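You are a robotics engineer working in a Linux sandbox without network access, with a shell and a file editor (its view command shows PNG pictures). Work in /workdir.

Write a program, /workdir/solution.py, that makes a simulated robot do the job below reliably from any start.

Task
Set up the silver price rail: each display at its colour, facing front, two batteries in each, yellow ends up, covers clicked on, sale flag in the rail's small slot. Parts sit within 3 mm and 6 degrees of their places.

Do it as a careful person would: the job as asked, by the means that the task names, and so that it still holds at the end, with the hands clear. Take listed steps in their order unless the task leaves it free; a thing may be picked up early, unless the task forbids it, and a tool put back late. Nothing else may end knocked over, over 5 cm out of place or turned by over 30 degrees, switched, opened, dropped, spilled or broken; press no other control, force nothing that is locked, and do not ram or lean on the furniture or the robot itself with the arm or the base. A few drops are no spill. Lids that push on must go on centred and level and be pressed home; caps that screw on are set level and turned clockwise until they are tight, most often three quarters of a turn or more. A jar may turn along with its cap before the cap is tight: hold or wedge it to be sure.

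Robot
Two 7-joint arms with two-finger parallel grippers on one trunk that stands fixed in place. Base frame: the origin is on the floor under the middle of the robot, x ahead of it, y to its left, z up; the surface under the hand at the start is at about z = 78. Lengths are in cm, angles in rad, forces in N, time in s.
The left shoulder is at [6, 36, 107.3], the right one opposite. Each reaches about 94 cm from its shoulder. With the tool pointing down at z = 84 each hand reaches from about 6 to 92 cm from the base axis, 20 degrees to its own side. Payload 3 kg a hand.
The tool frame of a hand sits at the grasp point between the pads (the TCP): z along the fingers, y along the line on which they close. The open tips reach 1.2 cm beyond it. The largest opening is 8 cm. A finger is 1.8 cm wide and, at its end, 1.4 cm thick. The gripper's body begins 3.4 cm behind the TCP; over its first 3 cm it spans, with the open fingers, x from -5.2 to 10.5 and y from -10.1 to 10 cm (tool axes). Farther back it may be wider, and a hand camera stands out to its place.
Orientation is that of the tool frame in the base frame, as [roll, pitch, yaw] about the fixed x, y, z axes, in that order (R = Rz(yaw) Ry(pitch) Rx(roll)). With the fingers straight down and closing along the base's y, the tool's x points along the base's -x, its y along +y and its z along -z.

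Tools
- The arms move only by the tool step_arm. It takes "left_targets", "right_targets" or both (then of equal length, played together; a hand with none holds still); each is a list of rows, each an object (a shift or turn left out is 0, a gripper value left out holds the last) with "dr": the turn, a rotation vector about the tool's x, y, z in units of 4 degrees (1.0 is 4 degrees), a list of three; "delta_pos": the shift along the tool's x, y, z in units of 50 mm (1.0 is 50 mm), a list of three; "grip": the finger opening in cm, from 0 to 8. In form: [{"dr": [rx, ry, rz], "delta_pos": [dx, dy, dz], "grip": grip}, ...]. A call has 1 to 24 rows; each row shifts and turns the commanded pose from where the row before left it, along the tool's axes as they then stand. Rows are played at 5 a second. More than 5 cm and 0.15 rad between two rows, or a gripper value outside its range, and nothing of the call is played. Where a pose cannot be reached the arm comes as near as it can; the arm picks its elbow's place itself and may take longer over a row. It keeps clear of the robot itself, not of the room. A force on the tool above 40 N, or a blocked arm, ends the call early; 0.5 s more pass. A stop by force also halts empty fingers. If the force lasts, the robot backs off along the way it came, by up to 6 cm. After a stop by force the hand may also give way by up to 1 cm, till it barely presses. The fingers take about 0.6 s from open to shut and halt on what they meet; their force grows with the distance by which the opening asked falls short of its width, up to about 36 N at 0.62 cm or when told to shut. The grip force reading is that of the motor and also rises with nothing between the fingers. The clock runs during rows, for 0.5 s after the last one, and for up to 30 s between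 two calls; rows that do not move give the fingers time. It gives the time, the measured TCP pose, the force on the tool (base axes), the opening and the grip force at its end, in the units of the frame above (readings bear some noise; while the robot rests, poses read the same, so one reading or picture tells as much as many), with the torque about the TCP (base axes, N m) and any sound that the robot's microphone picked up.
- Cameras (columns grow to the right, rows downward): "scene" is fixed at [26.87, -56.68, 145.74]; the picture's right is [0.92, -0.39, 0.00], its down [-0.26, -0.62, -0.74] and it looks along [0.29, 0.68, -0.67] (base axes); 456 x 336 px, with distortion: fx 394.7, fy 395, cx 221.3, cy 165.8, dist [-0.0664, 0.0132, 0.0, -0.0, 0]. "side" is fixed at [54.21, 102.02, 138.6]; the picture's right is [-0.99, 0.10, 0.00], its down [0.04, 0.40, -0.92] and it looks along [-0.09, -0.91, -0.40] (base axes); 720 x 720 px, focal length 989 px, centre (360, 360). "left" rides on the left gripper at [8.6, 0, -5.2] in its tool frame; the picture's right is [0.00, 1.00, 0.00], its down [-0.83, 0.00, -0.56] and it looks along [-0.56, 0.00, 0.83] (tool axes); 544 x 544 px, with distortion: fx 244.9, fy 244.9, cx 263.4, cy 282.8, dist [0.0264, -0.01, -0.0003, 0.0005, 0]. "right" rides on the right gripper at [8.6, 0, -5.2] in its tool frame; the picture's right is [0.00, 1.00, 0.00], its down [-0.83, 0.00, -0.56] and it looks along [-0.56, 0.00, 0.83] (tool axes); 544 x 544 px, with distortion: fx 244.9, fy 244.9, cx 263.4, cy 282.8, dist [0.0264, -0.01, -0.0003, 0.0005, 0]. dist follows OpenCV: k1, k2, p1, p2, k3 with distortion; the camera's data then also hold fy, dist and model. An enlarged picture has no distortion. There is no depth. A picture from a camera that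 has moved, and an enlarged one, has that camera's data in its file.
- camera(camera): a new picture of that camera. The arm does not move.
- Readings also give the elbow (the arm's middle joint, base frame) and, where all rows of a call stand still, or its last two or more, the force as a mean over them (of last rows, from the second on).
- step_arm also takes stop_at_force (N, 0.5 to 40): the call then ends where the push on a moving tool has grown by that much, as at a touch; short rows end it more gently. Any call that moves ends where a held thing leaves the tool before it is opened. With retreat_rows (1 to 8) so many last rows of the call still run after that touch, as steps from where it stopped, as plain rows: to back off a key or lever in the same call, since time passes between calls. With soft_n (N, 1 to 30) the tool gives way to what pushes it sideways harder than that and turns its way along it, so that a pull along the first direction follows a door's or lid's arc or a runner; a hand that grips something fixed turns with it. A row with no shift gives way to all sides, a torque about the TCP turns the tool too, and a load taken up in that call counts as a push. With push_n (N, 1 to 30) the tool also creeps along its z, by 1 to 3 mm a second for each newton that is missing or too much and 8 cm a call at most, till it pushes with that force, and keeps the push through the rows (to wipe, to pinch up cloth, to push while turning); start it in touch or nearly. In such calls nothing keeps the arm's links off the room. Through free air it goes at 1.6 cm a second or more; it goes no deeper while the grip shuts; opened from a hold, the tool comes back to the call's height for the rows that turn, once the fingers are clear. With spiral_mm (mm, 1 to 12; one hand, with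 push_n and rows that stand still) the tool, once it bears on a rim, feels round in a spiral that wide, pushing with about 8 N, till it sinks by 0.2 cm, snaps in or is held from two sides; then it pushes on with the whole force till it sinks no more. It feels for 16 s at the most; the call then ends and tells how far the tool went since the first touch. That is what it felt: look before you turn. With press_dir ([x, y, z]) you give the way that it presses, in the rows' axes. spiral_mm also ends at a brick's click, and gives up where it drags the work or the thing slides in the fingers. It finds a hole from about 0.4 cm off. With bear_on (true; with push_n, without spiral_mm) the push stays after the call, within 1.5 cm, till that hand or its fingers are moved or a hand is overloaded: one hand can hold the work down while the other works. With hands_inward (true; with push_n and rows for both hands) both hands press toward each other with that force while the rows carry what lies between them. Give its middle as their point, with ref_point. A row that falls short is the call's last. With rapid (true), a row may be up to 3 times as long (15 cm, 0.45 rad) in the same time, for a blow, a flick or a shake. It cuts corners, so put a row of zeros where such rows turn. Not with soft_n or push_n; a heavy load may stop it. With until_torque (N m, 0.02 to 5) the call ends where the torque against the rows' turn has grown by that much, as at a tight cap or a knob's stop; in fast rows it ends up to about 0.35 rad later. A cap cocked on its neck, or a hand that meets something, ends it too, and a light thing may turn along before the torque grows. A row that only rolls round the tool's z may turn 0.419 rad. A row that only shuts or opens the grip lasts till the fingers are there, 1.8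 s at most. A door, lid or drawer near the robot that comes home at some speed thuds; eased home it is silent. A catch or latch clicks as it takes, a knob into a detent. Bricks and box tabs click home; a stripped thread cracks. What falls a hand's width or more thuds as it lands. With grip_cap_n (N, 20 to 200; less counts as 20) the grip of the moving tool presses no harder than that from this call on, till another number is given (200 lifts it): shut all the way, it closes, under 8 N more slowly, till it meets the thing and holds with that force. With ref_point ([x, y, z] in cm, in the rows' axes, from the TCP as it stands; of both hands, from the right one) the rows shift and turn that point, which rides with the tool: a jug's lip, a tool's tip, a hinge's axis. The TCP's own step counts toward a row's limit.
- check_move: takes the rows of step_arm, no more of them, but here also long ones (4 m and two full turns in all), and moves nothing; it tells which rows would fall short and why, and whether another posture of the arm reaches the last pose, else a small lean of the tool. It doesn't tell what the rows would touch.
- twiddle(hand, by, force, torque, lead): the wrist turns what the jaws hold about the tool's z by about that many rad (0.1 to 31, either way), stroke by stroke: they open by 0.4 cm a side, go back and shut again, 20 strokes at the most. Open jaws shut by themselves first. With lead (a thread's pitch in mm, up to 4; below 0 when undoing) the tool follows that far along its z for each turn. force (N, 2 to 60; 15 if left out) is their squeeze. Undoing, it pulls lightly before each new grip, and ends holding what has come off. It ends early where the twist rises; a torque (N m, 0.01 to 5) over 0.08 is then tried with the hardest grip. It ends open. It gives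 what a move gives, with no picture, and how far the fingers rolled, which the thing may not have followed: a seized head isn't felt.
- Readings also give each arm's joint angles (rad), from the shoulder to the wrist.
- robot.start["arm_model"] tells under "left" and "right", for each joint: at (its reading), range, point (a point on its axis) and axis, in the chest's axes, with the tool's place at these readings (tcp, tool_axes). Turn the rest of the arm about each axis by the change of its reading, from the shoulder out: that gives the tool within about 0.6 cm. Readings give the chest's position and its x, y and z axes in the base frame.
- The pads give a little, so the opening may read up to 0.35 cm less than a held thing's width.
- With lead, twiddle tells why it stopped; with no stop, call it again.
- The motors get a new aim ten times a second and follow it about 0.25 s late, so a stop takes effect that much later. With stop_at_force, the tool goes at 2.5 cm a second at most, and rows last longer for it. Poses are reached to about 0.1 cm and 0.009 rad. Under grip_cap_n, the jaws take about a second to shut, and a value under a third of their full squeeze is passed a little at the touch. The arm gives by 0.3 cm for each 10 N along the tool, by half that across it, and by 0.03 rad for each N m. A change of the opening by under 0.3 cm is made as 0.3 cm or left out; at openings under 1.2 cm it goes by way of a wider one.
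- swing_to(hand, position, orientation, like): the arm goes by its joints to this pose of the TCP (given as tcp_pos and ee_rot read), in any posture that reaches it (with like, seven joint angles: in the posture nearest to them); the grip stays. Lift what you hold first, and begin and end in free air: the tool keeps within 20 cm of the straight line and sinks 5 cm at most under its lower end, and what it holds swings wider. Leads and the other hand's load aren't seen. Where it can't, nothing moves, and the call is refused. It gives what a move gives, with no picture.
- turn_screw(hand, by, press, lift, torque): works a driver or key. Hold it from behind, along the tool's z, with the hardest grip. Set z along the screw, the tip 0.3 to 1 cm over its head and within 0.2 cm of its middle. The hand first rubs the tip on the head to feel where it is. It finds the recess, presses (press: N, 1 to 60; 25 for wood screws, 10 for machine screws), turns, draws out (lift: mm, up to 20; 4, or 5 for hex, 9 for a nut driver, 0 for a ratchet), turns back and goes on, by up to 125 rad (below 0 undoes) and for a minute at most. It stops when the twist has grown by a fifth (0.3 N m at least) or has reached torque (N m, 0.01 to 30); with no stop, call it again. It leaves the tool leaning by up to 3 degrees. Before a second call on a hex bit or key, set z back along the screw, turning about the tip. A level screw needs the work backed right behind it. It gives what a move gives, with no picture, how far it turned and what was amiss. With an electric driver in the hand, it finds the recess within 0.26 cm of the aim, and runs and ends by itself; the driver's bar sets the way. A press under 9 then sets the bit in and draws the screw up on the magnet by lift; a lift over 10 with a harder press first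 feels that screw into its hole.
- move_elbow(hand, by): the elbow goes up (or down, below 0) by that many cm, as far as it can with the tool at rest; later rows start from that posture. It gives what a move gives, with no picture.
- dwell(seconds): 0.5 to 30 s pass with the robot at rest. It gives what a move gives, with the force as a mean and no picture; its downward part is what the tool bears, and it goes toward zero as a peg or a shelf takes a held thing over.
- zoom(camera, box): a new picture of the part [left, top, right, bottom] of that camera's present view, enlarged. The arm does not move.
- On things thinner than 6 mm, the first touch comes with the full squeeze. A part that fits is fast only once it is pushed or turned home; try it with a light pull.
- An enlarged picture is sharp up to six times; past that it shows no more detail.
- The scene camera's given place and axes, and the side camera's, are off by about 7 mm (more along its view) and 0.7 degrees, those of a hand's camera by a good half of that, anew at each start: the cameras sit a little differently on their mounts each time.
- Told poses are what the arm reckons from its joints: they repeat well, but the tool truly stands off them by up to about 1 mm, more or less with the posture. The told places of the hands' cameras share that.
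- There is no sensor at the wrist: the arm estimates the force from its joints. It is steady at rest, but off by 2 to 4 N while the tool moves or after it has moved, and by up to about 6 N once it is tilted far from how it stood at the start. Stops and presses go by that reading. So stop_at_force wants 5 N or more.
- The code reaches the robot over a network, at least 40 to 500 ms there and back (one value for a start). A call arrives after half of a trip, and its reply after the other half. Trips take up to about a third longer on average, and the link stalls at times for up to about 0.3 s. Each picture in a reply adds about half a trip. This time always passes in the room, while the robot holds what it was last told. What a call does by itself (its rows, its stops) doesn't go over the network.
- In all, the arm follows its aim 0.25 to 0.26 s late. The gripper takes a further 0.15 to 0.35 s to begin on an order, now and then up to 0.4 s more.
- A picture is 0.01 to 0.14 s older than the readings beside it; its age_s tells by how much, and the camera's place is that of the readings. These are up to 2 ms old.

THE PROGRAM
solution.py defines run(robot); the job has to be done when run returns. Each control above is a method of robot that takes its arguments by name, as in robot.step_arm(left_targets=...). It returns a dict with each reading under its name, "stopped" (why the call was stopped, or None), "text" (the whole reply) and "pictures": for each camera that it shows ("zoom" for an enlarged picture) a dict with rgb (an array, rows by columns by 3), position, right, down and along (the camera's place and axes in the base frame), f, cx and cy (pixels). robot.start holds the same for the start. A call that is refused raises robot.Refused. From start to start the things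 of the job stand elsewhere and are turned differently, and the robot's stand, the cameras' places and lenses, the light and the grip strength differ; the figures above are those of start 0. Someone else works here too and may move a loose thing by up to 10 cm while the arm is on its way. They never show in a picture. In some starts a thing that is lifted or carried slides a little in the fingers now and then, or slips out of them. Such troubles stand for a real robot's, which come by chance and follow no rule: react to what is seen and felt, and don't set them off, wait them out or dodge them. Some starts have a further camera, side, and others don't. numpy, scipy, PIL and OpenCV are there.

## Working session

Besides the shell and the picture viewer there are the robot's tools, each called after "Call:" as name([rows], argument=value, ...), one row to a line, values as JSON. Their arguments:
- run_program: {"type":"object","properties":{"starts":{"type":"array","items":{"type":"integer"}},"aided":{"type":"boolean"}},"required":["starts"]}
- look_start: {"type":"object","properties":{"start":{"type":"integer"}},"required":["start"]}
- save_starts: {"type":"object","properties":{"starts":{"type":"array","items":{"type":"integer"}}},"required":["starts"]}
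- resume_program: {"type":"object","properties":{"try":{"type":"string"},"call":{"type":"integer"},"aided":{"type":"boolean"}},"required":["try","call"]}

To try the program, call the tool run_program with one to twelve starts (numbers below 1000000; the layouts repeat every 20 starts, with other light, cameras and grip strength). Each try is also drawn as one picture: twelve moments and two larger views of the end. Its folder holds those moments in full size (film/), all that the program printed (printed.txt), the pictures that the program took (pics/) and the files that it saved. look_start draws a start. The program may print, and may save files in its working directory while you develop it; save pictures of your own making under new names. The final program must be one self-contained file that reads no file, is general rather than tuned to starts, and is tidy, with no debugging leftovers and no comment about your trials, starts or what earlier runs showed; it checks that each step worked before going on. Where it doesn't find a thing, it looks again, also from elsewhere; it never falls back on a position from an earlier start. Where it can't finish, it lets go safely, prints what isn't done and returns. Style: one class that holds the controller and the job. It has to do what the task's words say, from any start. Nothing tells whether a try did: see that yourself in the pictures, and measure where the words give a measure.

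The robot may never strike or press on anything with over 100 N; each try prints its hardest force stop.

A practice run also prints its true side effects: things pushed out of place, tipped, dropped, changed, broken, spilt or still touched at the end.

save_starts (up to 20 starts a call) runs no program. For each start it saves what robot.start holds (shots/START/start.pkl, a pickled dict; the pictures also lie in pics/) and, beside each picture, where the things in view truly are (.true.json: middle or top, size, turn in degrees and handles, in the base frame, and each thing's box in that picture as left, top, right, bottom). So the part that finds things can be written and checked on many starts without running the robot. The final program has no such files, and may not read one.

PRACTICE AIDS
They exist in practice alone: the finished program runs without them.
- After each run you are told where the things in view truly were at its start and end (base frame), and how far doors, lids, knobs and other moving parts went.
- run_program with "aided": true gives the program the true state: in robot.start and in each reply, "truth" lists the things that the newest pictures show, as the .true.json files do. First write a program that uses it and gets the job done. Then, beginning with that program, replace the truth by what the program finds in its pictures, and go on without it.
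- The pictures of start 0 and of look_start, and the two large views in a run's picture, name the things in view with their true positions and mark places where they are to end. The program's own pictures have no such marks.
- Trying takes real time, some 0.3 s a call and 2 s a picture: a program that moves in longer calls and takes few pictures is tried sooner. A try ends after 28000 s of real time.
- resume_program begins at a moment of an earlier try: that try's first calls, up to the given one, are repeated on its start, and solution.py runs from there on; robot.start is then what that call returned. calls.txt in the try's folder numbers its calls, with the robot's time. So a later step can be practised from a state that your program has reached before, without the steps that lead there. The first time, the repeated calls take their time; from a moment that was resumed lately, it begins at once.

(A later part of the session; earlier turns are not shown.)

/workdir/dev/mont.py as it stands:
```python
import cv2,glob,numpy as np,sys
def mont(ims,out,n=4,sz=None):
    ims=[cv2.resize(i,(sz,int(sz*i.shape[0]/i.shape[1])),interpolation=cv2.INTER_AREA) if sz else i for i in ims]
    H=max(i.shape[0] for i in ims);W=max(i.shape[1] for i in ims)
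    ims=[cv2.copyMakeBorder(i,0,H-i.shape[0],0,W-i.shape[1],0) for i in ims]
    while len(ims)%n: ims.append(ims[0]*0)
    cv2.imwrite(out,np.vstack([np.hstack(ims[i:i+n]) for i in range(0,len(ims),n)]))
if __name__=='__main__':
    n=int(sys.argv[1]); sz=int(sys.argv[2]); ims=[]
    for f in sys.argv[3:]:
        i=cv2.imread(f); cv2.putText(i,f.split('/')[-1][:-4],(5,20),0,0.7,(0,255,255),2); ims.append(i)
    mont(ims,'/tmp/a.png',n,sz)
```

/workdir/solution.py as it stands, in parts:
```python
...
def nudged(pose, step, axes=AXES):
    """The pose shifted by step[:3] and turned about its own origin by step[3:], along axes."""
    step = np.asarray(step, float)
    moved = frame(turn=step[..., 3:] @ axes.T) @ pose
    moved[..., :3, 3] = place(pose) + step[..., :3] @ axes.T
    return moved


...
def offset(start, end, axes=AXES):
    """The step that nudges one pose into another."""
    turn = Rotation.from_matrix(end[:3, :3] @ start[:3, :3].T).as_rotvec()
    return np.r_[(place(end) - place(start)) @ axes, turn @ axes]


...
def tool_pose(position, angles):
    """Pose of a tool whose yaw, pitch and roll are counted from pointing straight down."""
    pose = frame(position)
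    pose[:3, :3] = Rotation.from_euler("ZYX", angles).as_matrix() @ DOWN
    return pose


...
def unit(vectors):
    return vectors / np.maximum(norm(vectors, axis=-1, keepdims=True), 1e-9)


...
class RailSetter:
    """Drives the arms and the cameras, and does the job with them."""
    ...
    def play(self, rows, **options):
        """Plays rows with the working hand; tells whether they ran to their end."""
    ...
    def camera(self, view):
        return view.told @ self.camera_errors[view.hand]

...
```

View /workdir/start0/pics/000_side.png

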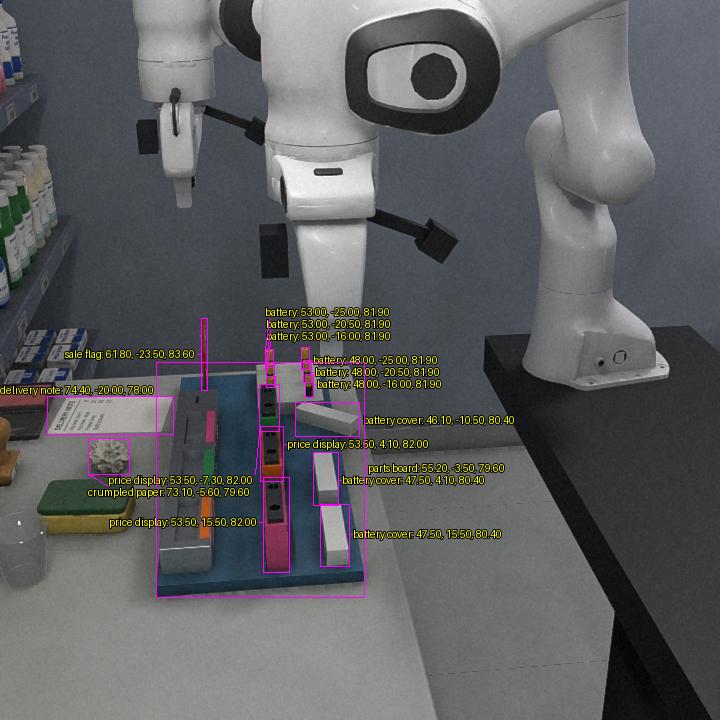

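View /workdir/start0/pics/000_scene.png

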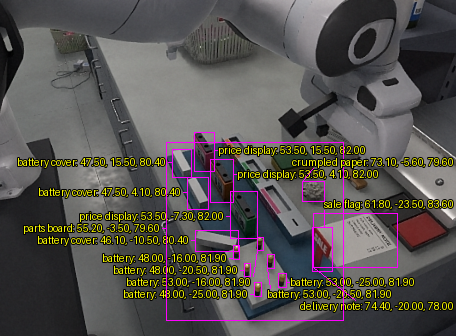

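```bash
cd /workdir/runs; for r in 015* 016* 017* 021*; do echo "== $r"; grep -h -n -i -B3 -A1 "left the" $r/log.txt $r/printed.txt 2>/dev/null | cut -c1-220 | head -14; done
```

```text
== 015_start0
== 015_start1
== 015_start2
== 015_start3
== 016_start10
== 016_start3
1-!! IN HAND ('price display', 2) display lift t 48.2 [-0.03 -0.08  2.71] -> [ 0.11 -0.1   5.23] [48.4, 15.6, 82.0] -90.0 1 w 1.39 tcp [48.5 15.5 87.2] None None
2:!! IN HAND ('price display', 2) display lift t 48.9 [ 0.11 -0.1   5.23] -> [ 0.17 -0.03  5.71] [48.5, 15.6, 82.0] -90.0 0 w 0.0 tcp [48.5 15.4 87.7] stopped in row 1 (left hand): the held thing left the tool; the comma
3:   stopped display lift stopped in row 1 (left hand): the held thing left the tool; the commanded pose is now the measured one
4-!! IN HAND ('price display', 2) display carry t 51.1 [ 0.17 -0.03  5.71] -> [22.06 -8.9  12.92] [48.5, 15.6, 82.0] -90.0 0 w 0.0 tcp [57.5 -6.4 94.9] None None
5-LOST display [48.5, 15.6, 82.0] -90.0 0
6-display left FAIL tries - [-9.  22.1 -2.4] 0 t 53.6
7:!! IN HAND ('battery cover', 1) cover lift t 182.2 [ 0.03 -0.04  0.46] -> [ 0.02 -0.05 12.62] [44.3, -10.0, 80.4] 87.0 0 w 0.0 tcp [ 44.2 -10.   93. ] stopped in row 3 (right hand): the held thing left the tool; the co
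8:   stopped cover lift stopped in row 3 (right hand): the held thing left the tool; the commanded pose is now the measured one
9-!! IN HAND ('battery cover', 1) cover carry t 183.9 [ 0.02 -0.05 12.62] -> [13.5  13.17 12.62] [44.3, -10.0, 80.4] 87.0 0 w 0.0 tcp [57.6  3.5 92.9] None None
== 016_start4
1-!! IN HAND ('price display', 1) display lift t 17.7 [-0.05 -0.06  2.73] -> [-0.01 -0.1   3.73] [53.4, -2.3, 83.5] -90.0 1 w 2.21 tcp [53.5 -2.3 87.2] None None
2:!! IN HAND ('price display', 1) display lift t 18.5 [-0.01 -0.1   3.73] -> [-0.11  0.11  6.2 ] [53.6, -2.4, 82.0] -90.0 0 w 0.0 tcp [53.5 -2.3 88.2] stopped in row 1 (left hand): the held thing left the tool; the comma
3:   stopped display lift stopped in row 1 (left hand): the held thing left the tool; the commanded pose is now the measured one
4-!! IN HAND ('price display', 1) display carry t 20.1 [-0.11  0.11  6.2 ] -> [-10.87  -8.79  13.07] [53.6, -2.4, 82.0] -90.0 0 w 0.0 tcp [62.5  8.5 95. ] None None
== 016_start5
== 016_start6
== 016_start7
== 016_start8
== 016_start9
== 017_start21
== 017_start27
== 017_start33
== 017_start34
== 017_start46
== 021_start14
85-   step 52 l 8 [63.51, 9.09, 83.15] F [1.4, 1.1, -1.0] w 4.2  
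86-   step 53 l 1 [63.52, 9.1, 83.16] F [1.1, 1.1, -1.0] w 2.21  
87-   step 54 l 6 [63.51, 9.13, 85.69] F [0.9, 0.7, -1.3] w 2.21  
88:   step 55 l 3 [63.49, 9.16, 94.94] F [0.3, 1.1, 0.3] w 0.0 stopped in row 3 (left hand): the held thing left the tool; the commanded pose is now the  
89-   step 56 l 2 [63.5, 9.17, 99.42] F [1.5, -0.2, -2.5] w 0.0  
== 021_start3
57-   step 29 r 8 [48.5, 15.68, 83.27] F [-1.3, -2.0, -0.6] w 4.2  
58-   step 30 r 1 [48.5, 15.67, 83.25] F [-1.3, -2.2, -0.4] w 2.21  
59-   step 31 r 6 [48.41, 15.67, 85.75] F [0.7, 0.8, -3.0] w 2.21  
60:   step 32 r 3 [48.49, 15.66, 94.8] F [-2.0, 0.1, -0.8] w 0.0 stopped in row 3 (right hand): the held thing left the tool; the commanded pose is now the 
61-   step 33 r 2 [48.46, 15.66, 99.3] F [-1.2, 2.1, -2.3] w 0.0  
== 021_start7
== 021_start8
140-   step 96 l 6 [52.95, -15.04, 83.03] F [-0.6, 1.3, -0.7] w 2.92  
141-   step 97 l 1 [52.93, -15.05, 83.01] F [-0.4, 1.1, -0.5] w 1.04  
142-   step 98 l 6 [52.99, -15.06, 85.52] F [-0.1, 3.8, -1.3] w 1.04  
143:   step 99 l 3 [53.01, -15.05, 93.74] F [-0.1, 0.5, 1.1] w 0.0 stopped in row 3 (left hand): the held thing left the tool; the commanded pose is now the  
144-   step 100 l 1 [53.0, -15.07, 97.08] F [0.9, 1.9, 0.9] w 0.0  
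```

```bash
cd /workdir/runs; for r in 015* 016* 017* 021*; do echo "== $r"; cut -c1-400 $r/printed.txt | tail -n 6; done; head -20 021_start8/calls.txt
```

```text
== 015_start0
   press 3 snap [-5.4, 2.9, 21.7] None
cover left ok tries 1 [0. 0. 0.] 0 t 236.3
   press 3 snap [-3.9, 3.3, 25.2] None
cover left ok tries 1 [0. 0. 0.] 0 t 258.7
!! IN HAND ('sale flag', 0) flag lift t 274.8 [-0.03 -0.06  3.83] -> [-0.04 -0.05  3.77] [61.7, -23.4, 89.3] -90.0 0 w 0.4 tcp [ 61.6 -23.5  93.1] None None
flag right ok tries 1 [ 0.  0. -0.] 0 t 282.6
== 015_start1
   press 3 snap [-4.7, 1.2, 21.6] None
cover left ok tries 1 [0. 0. 0.] 0 t 202.1
   press 2 snap [-4.8, -0.5, 19.4] None
cover left ok tries 1 [0. 0. 0.] 0 t 221.3
!! IN HAND ('sale flag', 0) flag lift t 230.3 [-0.05  0.1   3.94] -> [-0.06  0.03  3.98] [61.7, -8.6, 89.0] -90.0 0 w 0.41 tcp [61.7 -8.5 93. ] None None
flag left ok tries 1 [ 0.  0. -0.] 0 t 237.2
== 015_start2
   press 2 snap [-4.6, 1.9, 21.3] None
cover left ok tries 1 [0. 0. 0.] 0 t 195.1
   press 3 snap [-8.0, 2.3, 27.4] None
cover left ok tries 1 [0. 0. 0.] 0 t 215.0
!! IN HAND ('sale flag', 0) flag insert t 229.0 [-0.02  0.12  3.89] -> [ 0.03 -0.06  3.98] [52.5, -9.0, 85.8] -90.0 0 w 0.4 tcp [52.6 -9.  89.8] None None
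flag left ok tries 1 [ 0.  0. -0.] 0 t 231.3
== 015_start3
    goal=lambda:s.c(rail)+[0,dy,3.5]; h=s.use(s.c(k),goal())
                ~~~^^^^^^
  File "solution.py", line 92, in c
    def c(s,key): return np.array(s.T[key]['centre'])
                                  ~~~^^^^^
KeyError: ('price rail', 0)
== 016_start10
!! IN HAND ('price display', 1) display hover t 20.5 [-0.05  0.01  2.68] -> [-0.02 -0.07  3.14] [57.4, 18.5, 85.9] -90.0 0 w 2.13 tcp [57.5 18.5 89. ] None None
!! IN HAND ('price display', 1) display hover t 21.2 [-0.02 -0.07  3.14] -> [-0.11  0.01  3.5 ] [57.6, 18.5, 85.9] -90.0 0 w 2.09 tcp [57.6 18.6 89.4] None None
!! IN HAND ('price display', 0) display hover t 35.6 [-0.04 -0.01  2.76] -> [-0.09  0.05  2.96] [57.5, 28.4, 86.1] -90.0 0 w 2.13 tcp [57.4 28.5 89.1] None None
press snap 20.5; press snap 27.7; press snap 17.5; 
== 016_start3
!! IN HAND ('battery cover', 2) cover lift t 214.6 [0.03 0.02 2.89] -> [-0.03 -0.08 12.65] [42.5, 15.5, 80.4] -90.0 0 w 0.0 tcp [42.4 15.4 93. ] None None
!! IN HAND ('battery cover', 2) cover carry t 215.8 [-0.03 -0.08 12.65] -> [ 0.07  5.99 12.57] [42.5, 15.5, 80.4] -90.0 0 w 0.0 tcp [48.5 15.5 93. ] None None
!! IN HAND ('battery cover', 2) cover hover t 217.1 [ 0.07  5.99 12.57] -> [ 0.06 12.04 19.95] [42.5, 15.5, 80.4] -90.0 0 w 0.0 tcp [ 54.6  15.6 100.4] None None
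!! IN HAND ('battery cover', 2) cover hover t 218.6 [ 0.06 12.04 19.95] -> [-0.09 18.01 27.2 ] [42.5, 15.5, 80.4] -90.0 0 w 0.0 tcp [ 60.5  15.6 107.6] None None
!! IN HAND ('battery cover', 2) cover insert t 220.2 [-0.09 18.01 27.2 ] -> [ 0.2  17.95 25.29] [42.5, 15.5, 80.4] -90.0 0 w 0.0 tcp [ 60.4  15.6 105.7] None None
press None 2.0; 
== 016_start4
!! IN HAND ('battery cover', 1) cover lift t 177.7 [0.06 0.03 2.93] -> [-0.04  0.03 12.55] [47.5, -2.3, 80.4] -90.0 0 w 0.0 tcp [47.5 -2.2 93. ] None None
!! IN HAND ('battery cover', 1) cover carry t 178.9 [-0.04  0.03 12.55] -> [ 0.06 -6.05 12.6 ] [47.5, -2.3, 80.4] -90.0 0 w 0.0 tcp [53.6 -2.4 93. ] None None
!! IN HAND ('battery cover', 1) cover hover t 180.3 [ 0.06 -6.05 12.6 ] -> [  0.26 -12.22  19.96] [47.5, -2.3, 80.4] -90.0 0 w 0.0 tcp [ 59.7  -2.6 100.4] None None
!! IN HAND ('battery cover', 1) cover hover t 181.7 [  0.26 -12.22  19.96] -> [  0.33 -18.22  27.26] [47.5, -2.3, 80.4] -90.0 0 w 0.0 tcp [ 65.7  -2.6 107.7] None None
!! IN HAND ('battery cover', 1) cover insert t 183.3 [  0.33 -18.22  27.26] -> [  0.39 -18.26  25.33] [47.5, -2.3, 80.4] -90.0 0 w 0.0 tcp [ 65.7  -2.6 105.8] None None
press None -0.2; press snap 15.3; press snap 13.7; 
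== 016_start5
display left ok tries 2 [0. 0. 0.] 0 t 55.9
!! IN HAND ('battery', 1) battery lift t 97.2 [0.07 0.09 1.85] -> [0.05 0.04 1.79] [47.9, -5.5, 91.3] -91.0 2 w 0.93 tcp [47.9 -5.5 93.1] None None
battery left ok tries 2 [ 0.1  0.  -0. ] 0 t 157.6
press snap 15.1; press snap 19.0; press snap 24.6; 
== 016_start6
press snap 19.8; press snap 24.3; press snap 20.0; 
== 016_start7
press snap 15.3; press snap 18.1; press snap 15.8; 
== 016_start8
!! IN HAND ('price display', 0) display hover t 33.8 [ 0.03 -0.01  2.68] -> [ 0.02 -0.06  2.94] [62.4, 23.4, 86.1] -90.0 1 w 2.12 tcp [62.4 23.4 89. ] None None
press snap 27.0; press snap 25.2; press snap 15.5; 
== 016_start9
press snap 19.0; press snap 16.7; press snap 18.6; 
== 017_start21
left [ 46.9  16.9 101.5] [ 0.  -0.3  0. ] None []
left [ 56.5  19.3 101.7] [-1.57 -0.   -0.  ] None []
right [ 50.6   9.9 102.6] [-0.49 -0.15 -0.  ] None []
right [ 63.    7.2 102.3] [-0.03  0.42  0.  ] None ['right hand out of reach, approached as far as the arm can: row 6 (row 6: the arm is stretched; short by 0.7 cm and 0.035 rad)']
right [ 47.    6.9 101.6] [ 0.01 -0.3  -0.  ] None []
right [ 56.4   5.  101.5] [ 1.57 -0.    0.01] None []
== 017_start27
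left [ 56.8   2.  101.5] [ 0.01 -0.3  -0.01] None []
left [ 66.6   4.2 101.6] [-1.57  0.   -0.  ] None []
right [ 60.7  -5.  102.5] [-0.5  -0.15 -0.01] None []
right [ 71.7  -7.8 102.6] [-0.07  0.36 -0.  ] None ['right hand out of reach, approached as far as the arm can: row 1 (row 1: the arm is stretched; short by 1.9 cm and 0.105 rad)']
right [ 56.9  -8.1 101.5] [-0.  -0.3  0. ] None []
right [ 66.7 -10.3 101.5] [1.57 0.   0.  ] None []
== 017_start33
left [ 37.   12.1 101.5] [-0.  -0.3  0. ] None []
left [ 46.6  14.3 101.6] [-1.57 -0.01  0.  ] None []
right [ 41.    5.3 102.5] [-0.5  -0.15 -0.  ] None []
right [ 53.6   1.9 102.5] [ 0.    0.45 -0.  ] None []
right [ 36.8   2.2 101.5] [ 0.  -0.3  0. ] None []
right [ 46.3  -0.4 101.5] [ 1.56 -0.   -0.  ] None []
== 017_start34
left [ 56.9   6.9 101.4] [ 0.   -0.31  0.  ] None []
left [ 66.5   9.3 101.5] [-1.57  0.   -0.01] None []
right [ 61.   -0.  102.4] [-0.5  -0.15 -0.01] None []
right [ 70.8  -2.7 102.4] [-0.11  0.32  0.  ] None ['right hand out of reach, approached as far as the arm can: row 1 (row 1: the arm is stretched; short by 1.4 cm and 0.087 rad)']
right [ 57.1  -3.1 101.6] [ 0.01 -0.29 -0.  ] None []
right [ 66.5  -5.2 101.5] [ 1.57 -0.   -0.  ] None []
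== 017_start46
left [ 42.   17.  101.5] [ 0.  -0.3  0. ] None []
left [ 51.5  19.2 101.5] [-1.57  0.   -0.  ] None []
right [ 46.1   9.8 102.7] [-0.5  -0.15 -0.  ] None []
right [ 58.5   7.2 102.3] [0.01 0.45 0.01] None []
right [ 41.9   7.2 101.6] [ 0.  -0.3  0. ] None []
right [ 51.4   4.8 101.5] [ 1.57 -0.    0.  ] None []
== 021_start14
dL1; dR0 FAILED SLIP@55 z94.94 refind display@56 True [71.34 -1.8  80.41] up1.00 refind display@74 True [71.16 -1.85 80.66] up1.00 refind display@79 True [70.99 -1.91 80.48] up1.00 refind display@84 True [72.54  0.94 84.27] up1.00 nofit dis M68 0.47 refind display@94 True [71.12 -1.87 80.6 ] up1.00 refind display@114 True [71.02 -1.34 80.61] up1.00 refind display@119 True [71.26 -1.92 80.74] up1.0
real 445 cpu 80 pics 50
== 021_start3
dL1 SLIP@32 z94.8 refind display@33 True [48.51 15.47 81.97] up1.00; dL1; dL1; bL1; bL1; bL1; bL1; bL1; bL1; cL1; cL1; cL1; sR1; The price rail is set up.
real 942 cpu 72 pics 112
== 021_start7
dR1; dL1; dL0 FAILED refind display@72 True [63.42 -7.38 81.94] up1.00 refind display@77 True [63.43 -7.33 81.93] up1.00 refind display@82 True [63.39 -7.38 81.98] up1.00 refind display@87 True [63.42 -7.39 81.91] up1.00 refind display@92 True [63.41 -7.41 81.85] up1.00 refind display@97 True [63.39 -7.37 81.97] up1.00 refind display@102 True [63.39 -7.4  81.96] up1.00 refind display@107 True [63.
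real 338 cpu 59 pics 44
== 021_start8
dL1; dL1; dL1; bR0 FAILED SLIP@99 z93.74 refind battery@100 True [ 53.12 -11.63  79.41] up1.00 refind battery@110 True [ 53.08 -12.01  80.41] up1.00 refind battery@118 True [ 53.08 -11.9   80.38] up1.00 refind battery@126 True [ 53.08 -12.02  79.92] up1.00 refind battery@134 True [ 53.13 -11.63  79.63] up1.00 refind battery@146 True [ 53.11 -11.55  79.53] up1.00 refind battery@162 True [ 53.13 -11
real 563 cpu 94 pics 74
1 2.2 s step_arm
2 5.2 s step_arm
3 7.2 s step_arm
4 7.3 s camera
5 9.8 s step_arm
6 9.9 s camera
7 12.8 s step_arm
8 13.0 s camera
9 15.3 s step_arm
10 15.4 s camera
11 18.2 s step_arm
12 18.4 s camera
13 20.2 s step_arm
14 23.6 s step_arm
15 27.2 s step_arm
16 27.3 s camera
17 29.0 s step_arm
18 29.1 s camera
19 31.2 s step_arm
20 31.3 s camera
```

```bash
cd /workdir; cat > dev/x2.py <<'EOF'


def run(robot):
    s=RailSetter(robot); np.set_printoptions(precision=2,suppress=True,linewidth=200)
    def rows(start,goal,stride=4,grip=None):
        st=offset(start,goal); n=int(max(norm(st[:3])/stride,norm(st[3:])/0.13))+1
        path=[nudged(start,st*k/n) for k in range(n+1)]; out=[]
        for a,b in zip(path,path[1:]):
            d=offset(a,b,a[:3,:3]); out.append({"delta_pos":(d[:3]/5).tolist(),"dr":(np.degrees(d[3:])/4).tolist()})
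        if grip is not None: out[0]['grip']=grip
        return out
    def go(h,goal,**k):
        s.hand=h; s.play(rows(s.tools[h],goal,**k)); e=offset(s.tools[h],goal)
        print(h,'err',e,'F',s.reply[h+'_ft_force'],s.reply['stopped'],[l[:260] for l in s.reply['text'].split('\n') if 'reach' in l or 'short' in l or 'itself' in l])
    def T(p,z,x):
        z=unit(np.array(z,float)); x=unit(np.array(x,float)); m=np.eye(4); m[:3,:3]=np.c_[x,np.cross(z,x),z]; m[:3,3]=p; return m
    def shot(): robot.zoom(camera='side',box=[50,0,450,400])
    P=np.array([52,0,106.])
    go('left',tool_pose((52,30,118),(0,0,0)),grip=3.0)
    go('right',tool_pose((52,-15,108),(1.57,0,0)),grip=1.0)
    A=T(P,(0,1,0),(0,0,-1)); go('right',A); print(s.reply['right_joint angles'])
    for yaw in (0,-1.57):
        go('left',tool_pose(P+(0,0,14),(yaw,0,0)))
        for h in (8,6,5,4,3.2,2.6): go('left',tool_pose(P+(0,0,h),(yaw,0,0)),stride=1)
        shot(); robot.camera(camera='left')
        go('left',tool_pose(P+(0,0,14),(yaw,0,0)))
    print(s.reply['text'])
EOF
cat dev/src/*.py dev/x2.py > solution.py
```

```text
(no output)
```

Call:
run_program(starts=[0], aided=true)

```text
start 0: the program ran to its end; ended at 34 s after 23 calls; force stops 0; side effects: none; picture: runs/023_start0/film.png
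truly, at the start (base frame, cm): price display middle [53.5, 4.1, 82.0], turned -90.0 degrees; battery middle [53.0, -16.0, 81.9], turned -90.0 degrees; battery middle [53.0, -20.5, 81.9], turned -90.0 degrees; price display middle [53.5, -7.3, 82.0], turned -90.0 degrees; battery middle [53.0, -25.0, 81.9], turned -90.0 degrees; battery middle [48.0, -16.0, 81.9], turned -90.0 degrees; price display middle [53.5, 15.5, 82.0], turned -90.0 degrees; battery middle [48.0, -20.5, 81.9], turned -90.0 degrees; battery middle [48.0, -25.0, 81.9], turned -90.0 degrees; sale flag middle [61.8, -23.5, 83.6], turned -90.0 degrees; battery cover middle [47.5, 4.1, 80.4], turned -90.0 degrees; battery cover middle [46.1, -10.5, 80.4], turned 142.0 degrees; battery cover middle [47.5, 15.5, 80.4], turned -90.0 degrees; delivery note middle [74.4, -20.0, 78.0], turned -95.0 degrees; parts board middle [55.2, -3.5, 79.6], turned -90.0 degrees; crumpled paper middle [73.1, -5.6, 79.6]
truly, at the end (base frame, cm): price display middle [53.5, 4.1, 82.0], turned -90.0 degrees; battery middle [53.0, -16.0, 81.9], turned -90.0 degrees; battery middle [53.0, -20.5, 81.9], turned -90.0 degrees; price display middle [53.5, -7.3, 82.0], turned -90.0 degrees; battery middle [53.0, -25.0, 81.9], turned -90.0 degrees; battery middle [48.0, -16.0, 81.9], turned -90.0 degrees; price display middle [53.5, 15.5, 82.0], turned -90.0 degrees; battery middle [48.0, -20.5, 81.9], turned -90.0 degrees; battery middle [48.0, -25.0, 81.9], turned -90.0 degrees; sale flag middle [61.8, -23.5, 83.6], turned -90.0 degrees; battery cover middle [47.5, 4.1, 80.4], turned -90.0 degrees; battery cover middle [46.1, -10.5, 80.4], turned 142.0 degrees; battery cover middle [47.5, 15.5, 80.4], turned -90.0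 degrees; price rail middle [62.5, 1.0, 80.9], turned -90.0 degrees; parts board middle [55.2, -3.5, 79.6], turned -90.0 degrees; crumpled paper middle [73.1, -5.6, 79.6]
left err [ 0.02 -0.06  0.    0.   -0.    0.  ] F [-1.4, 1.9, -1.0] None []
right err [-0.06 -0.05 -0.03  0.    0.   -0.  ] F [1.0, 0.2, -0.4] None []
right err [-0.07 -0.01 -0.11 -0.   -0.    0.  ] F [1.7, 3.3, 1.0] None []
[0.349, 0.143, 0.01, 2.309, 1.857, 1.346, -2.485]
left err [ 0.    0.1  -0.01 -0.01 -0.   -0.  ] F [-0.7, 2.6, -0.7] None []
left err [-0.05  0.01  0.06  0.   -0.   -0.  ] F [-0.1, 1.5, 0.4] None []
left err [ 0.03 -0.07  0.02 -0.    0.01 -0.  ] F [-0.5, 2.0, 0.0] None []
left err [-0.07  0.05 -0.01 -0.    0.    0.01] F [-1.1, 1.7, 0.2] None []
left err [ 0.1   0.05 -0.02 -0.   -0.   -0.  ] F [-0.4, 1.0, 0.2] None []
left err [-0.06  0.   -0.03  0.   -0.   -0.  ] F [-1.0, 0.5, 1.1] None []
left err [ 0.04 -0.05  0.1  -0.   -0.   -0.  ] F [-1.7, 0.1, 1.0] None []
left err [ 0.   -0.1  -0.02  0.    0.01 -0.  ] F [-1.5, 1.7, -1.0] None []
left err [ 0.03  0.08 -0.08  0.   -0.    0.01] F [-0.1, 1.7, 0.5] None []
left err [-0.04  0.02  0.04 -0.   -0.   -0.01] F [-1.3, 1.7, 0.5] None []
left err [-0.03  0.02  0.01  0.01  0.    0.  ] F [-0.8, 1.4, 0.5] None []
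left err [ 0.06  0.   -0.01 -0.    0.    0.  ] F [-0.5, 2.7, 1.2] None []
left err [-0.02 -0.07  0.04  0.   -0.   -0.01] F [0.6, 1.1, 0.2] None []
left err [ 0.01  0.06 -0.05 -0.    0.    0.  ] F [0.3, 1.3, 0.7] None []
left err [-0.03 -0.03  0.06 -0.    0.    0.  ] F [0.2, 0.6, -0.5] None []
left err [-0.02 -0.06 -0.04  0.01  0.    0.  ] F [-0.6, 1.3, 0.1] None []
t: 33.5
left_tcp_pos: [52.02, 0.06, 120.04]
left_ee_rot: [3.138, 0.009, 1.569]
left_ft_force: [-0.6, 1.3, 0.1]
left_wrist_torque: [0.02, -0.09, -0.04]
left_width: 2.98
left_grasp_force: 0.1
left_joint angles: [0.264, 0.068, 0.414, 1.66, -0.023, 1.41, -0.894]
left_elbow: [14.52, 30.3, 138.31]
right_tcp_pos: [52.08, -0.05, 106.04]
right_ee_rot: [0.773, 1.569, 2.342]
right_ft_force: [2.0, 3.5, 0.0]
right_wrist_torque: [0.24, 0.14, 0.05]
right_width: 0.94
right_grasp_force: 0.1
right_joint angles: [0.347, 0.143, 0.01, 2.311, 1.855, 1.346, -2.484]
right_elbow: [17.9, -31.6, 137.4]
left joints allow a turn about the tool's z of: [2.618, -2.967]
chest position: [0.01, 0.0, 107.31]
chest axes: [[1.0, 0.0, -0.0002], [0.0, 1.0, 0.0001], [0.0002, -0.0001, 1.0]]
```

```bash
cd /workdir; ls runs/023_start0/pics; python3 dev/mont.py 2 500 $(ls runs/023_start0/pics/*.png | grep -v 000_)
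```

```text
000_left.json
000_left.png
000_right.json
000_right.png
000_scene.json
000_scene.png
000_side.json
000_side.png
013_zoom.json
013_zoom.png
014_left.json
014_left.png
026_zoom.json
026_zoom.png
027_left.json
027_left.png
```

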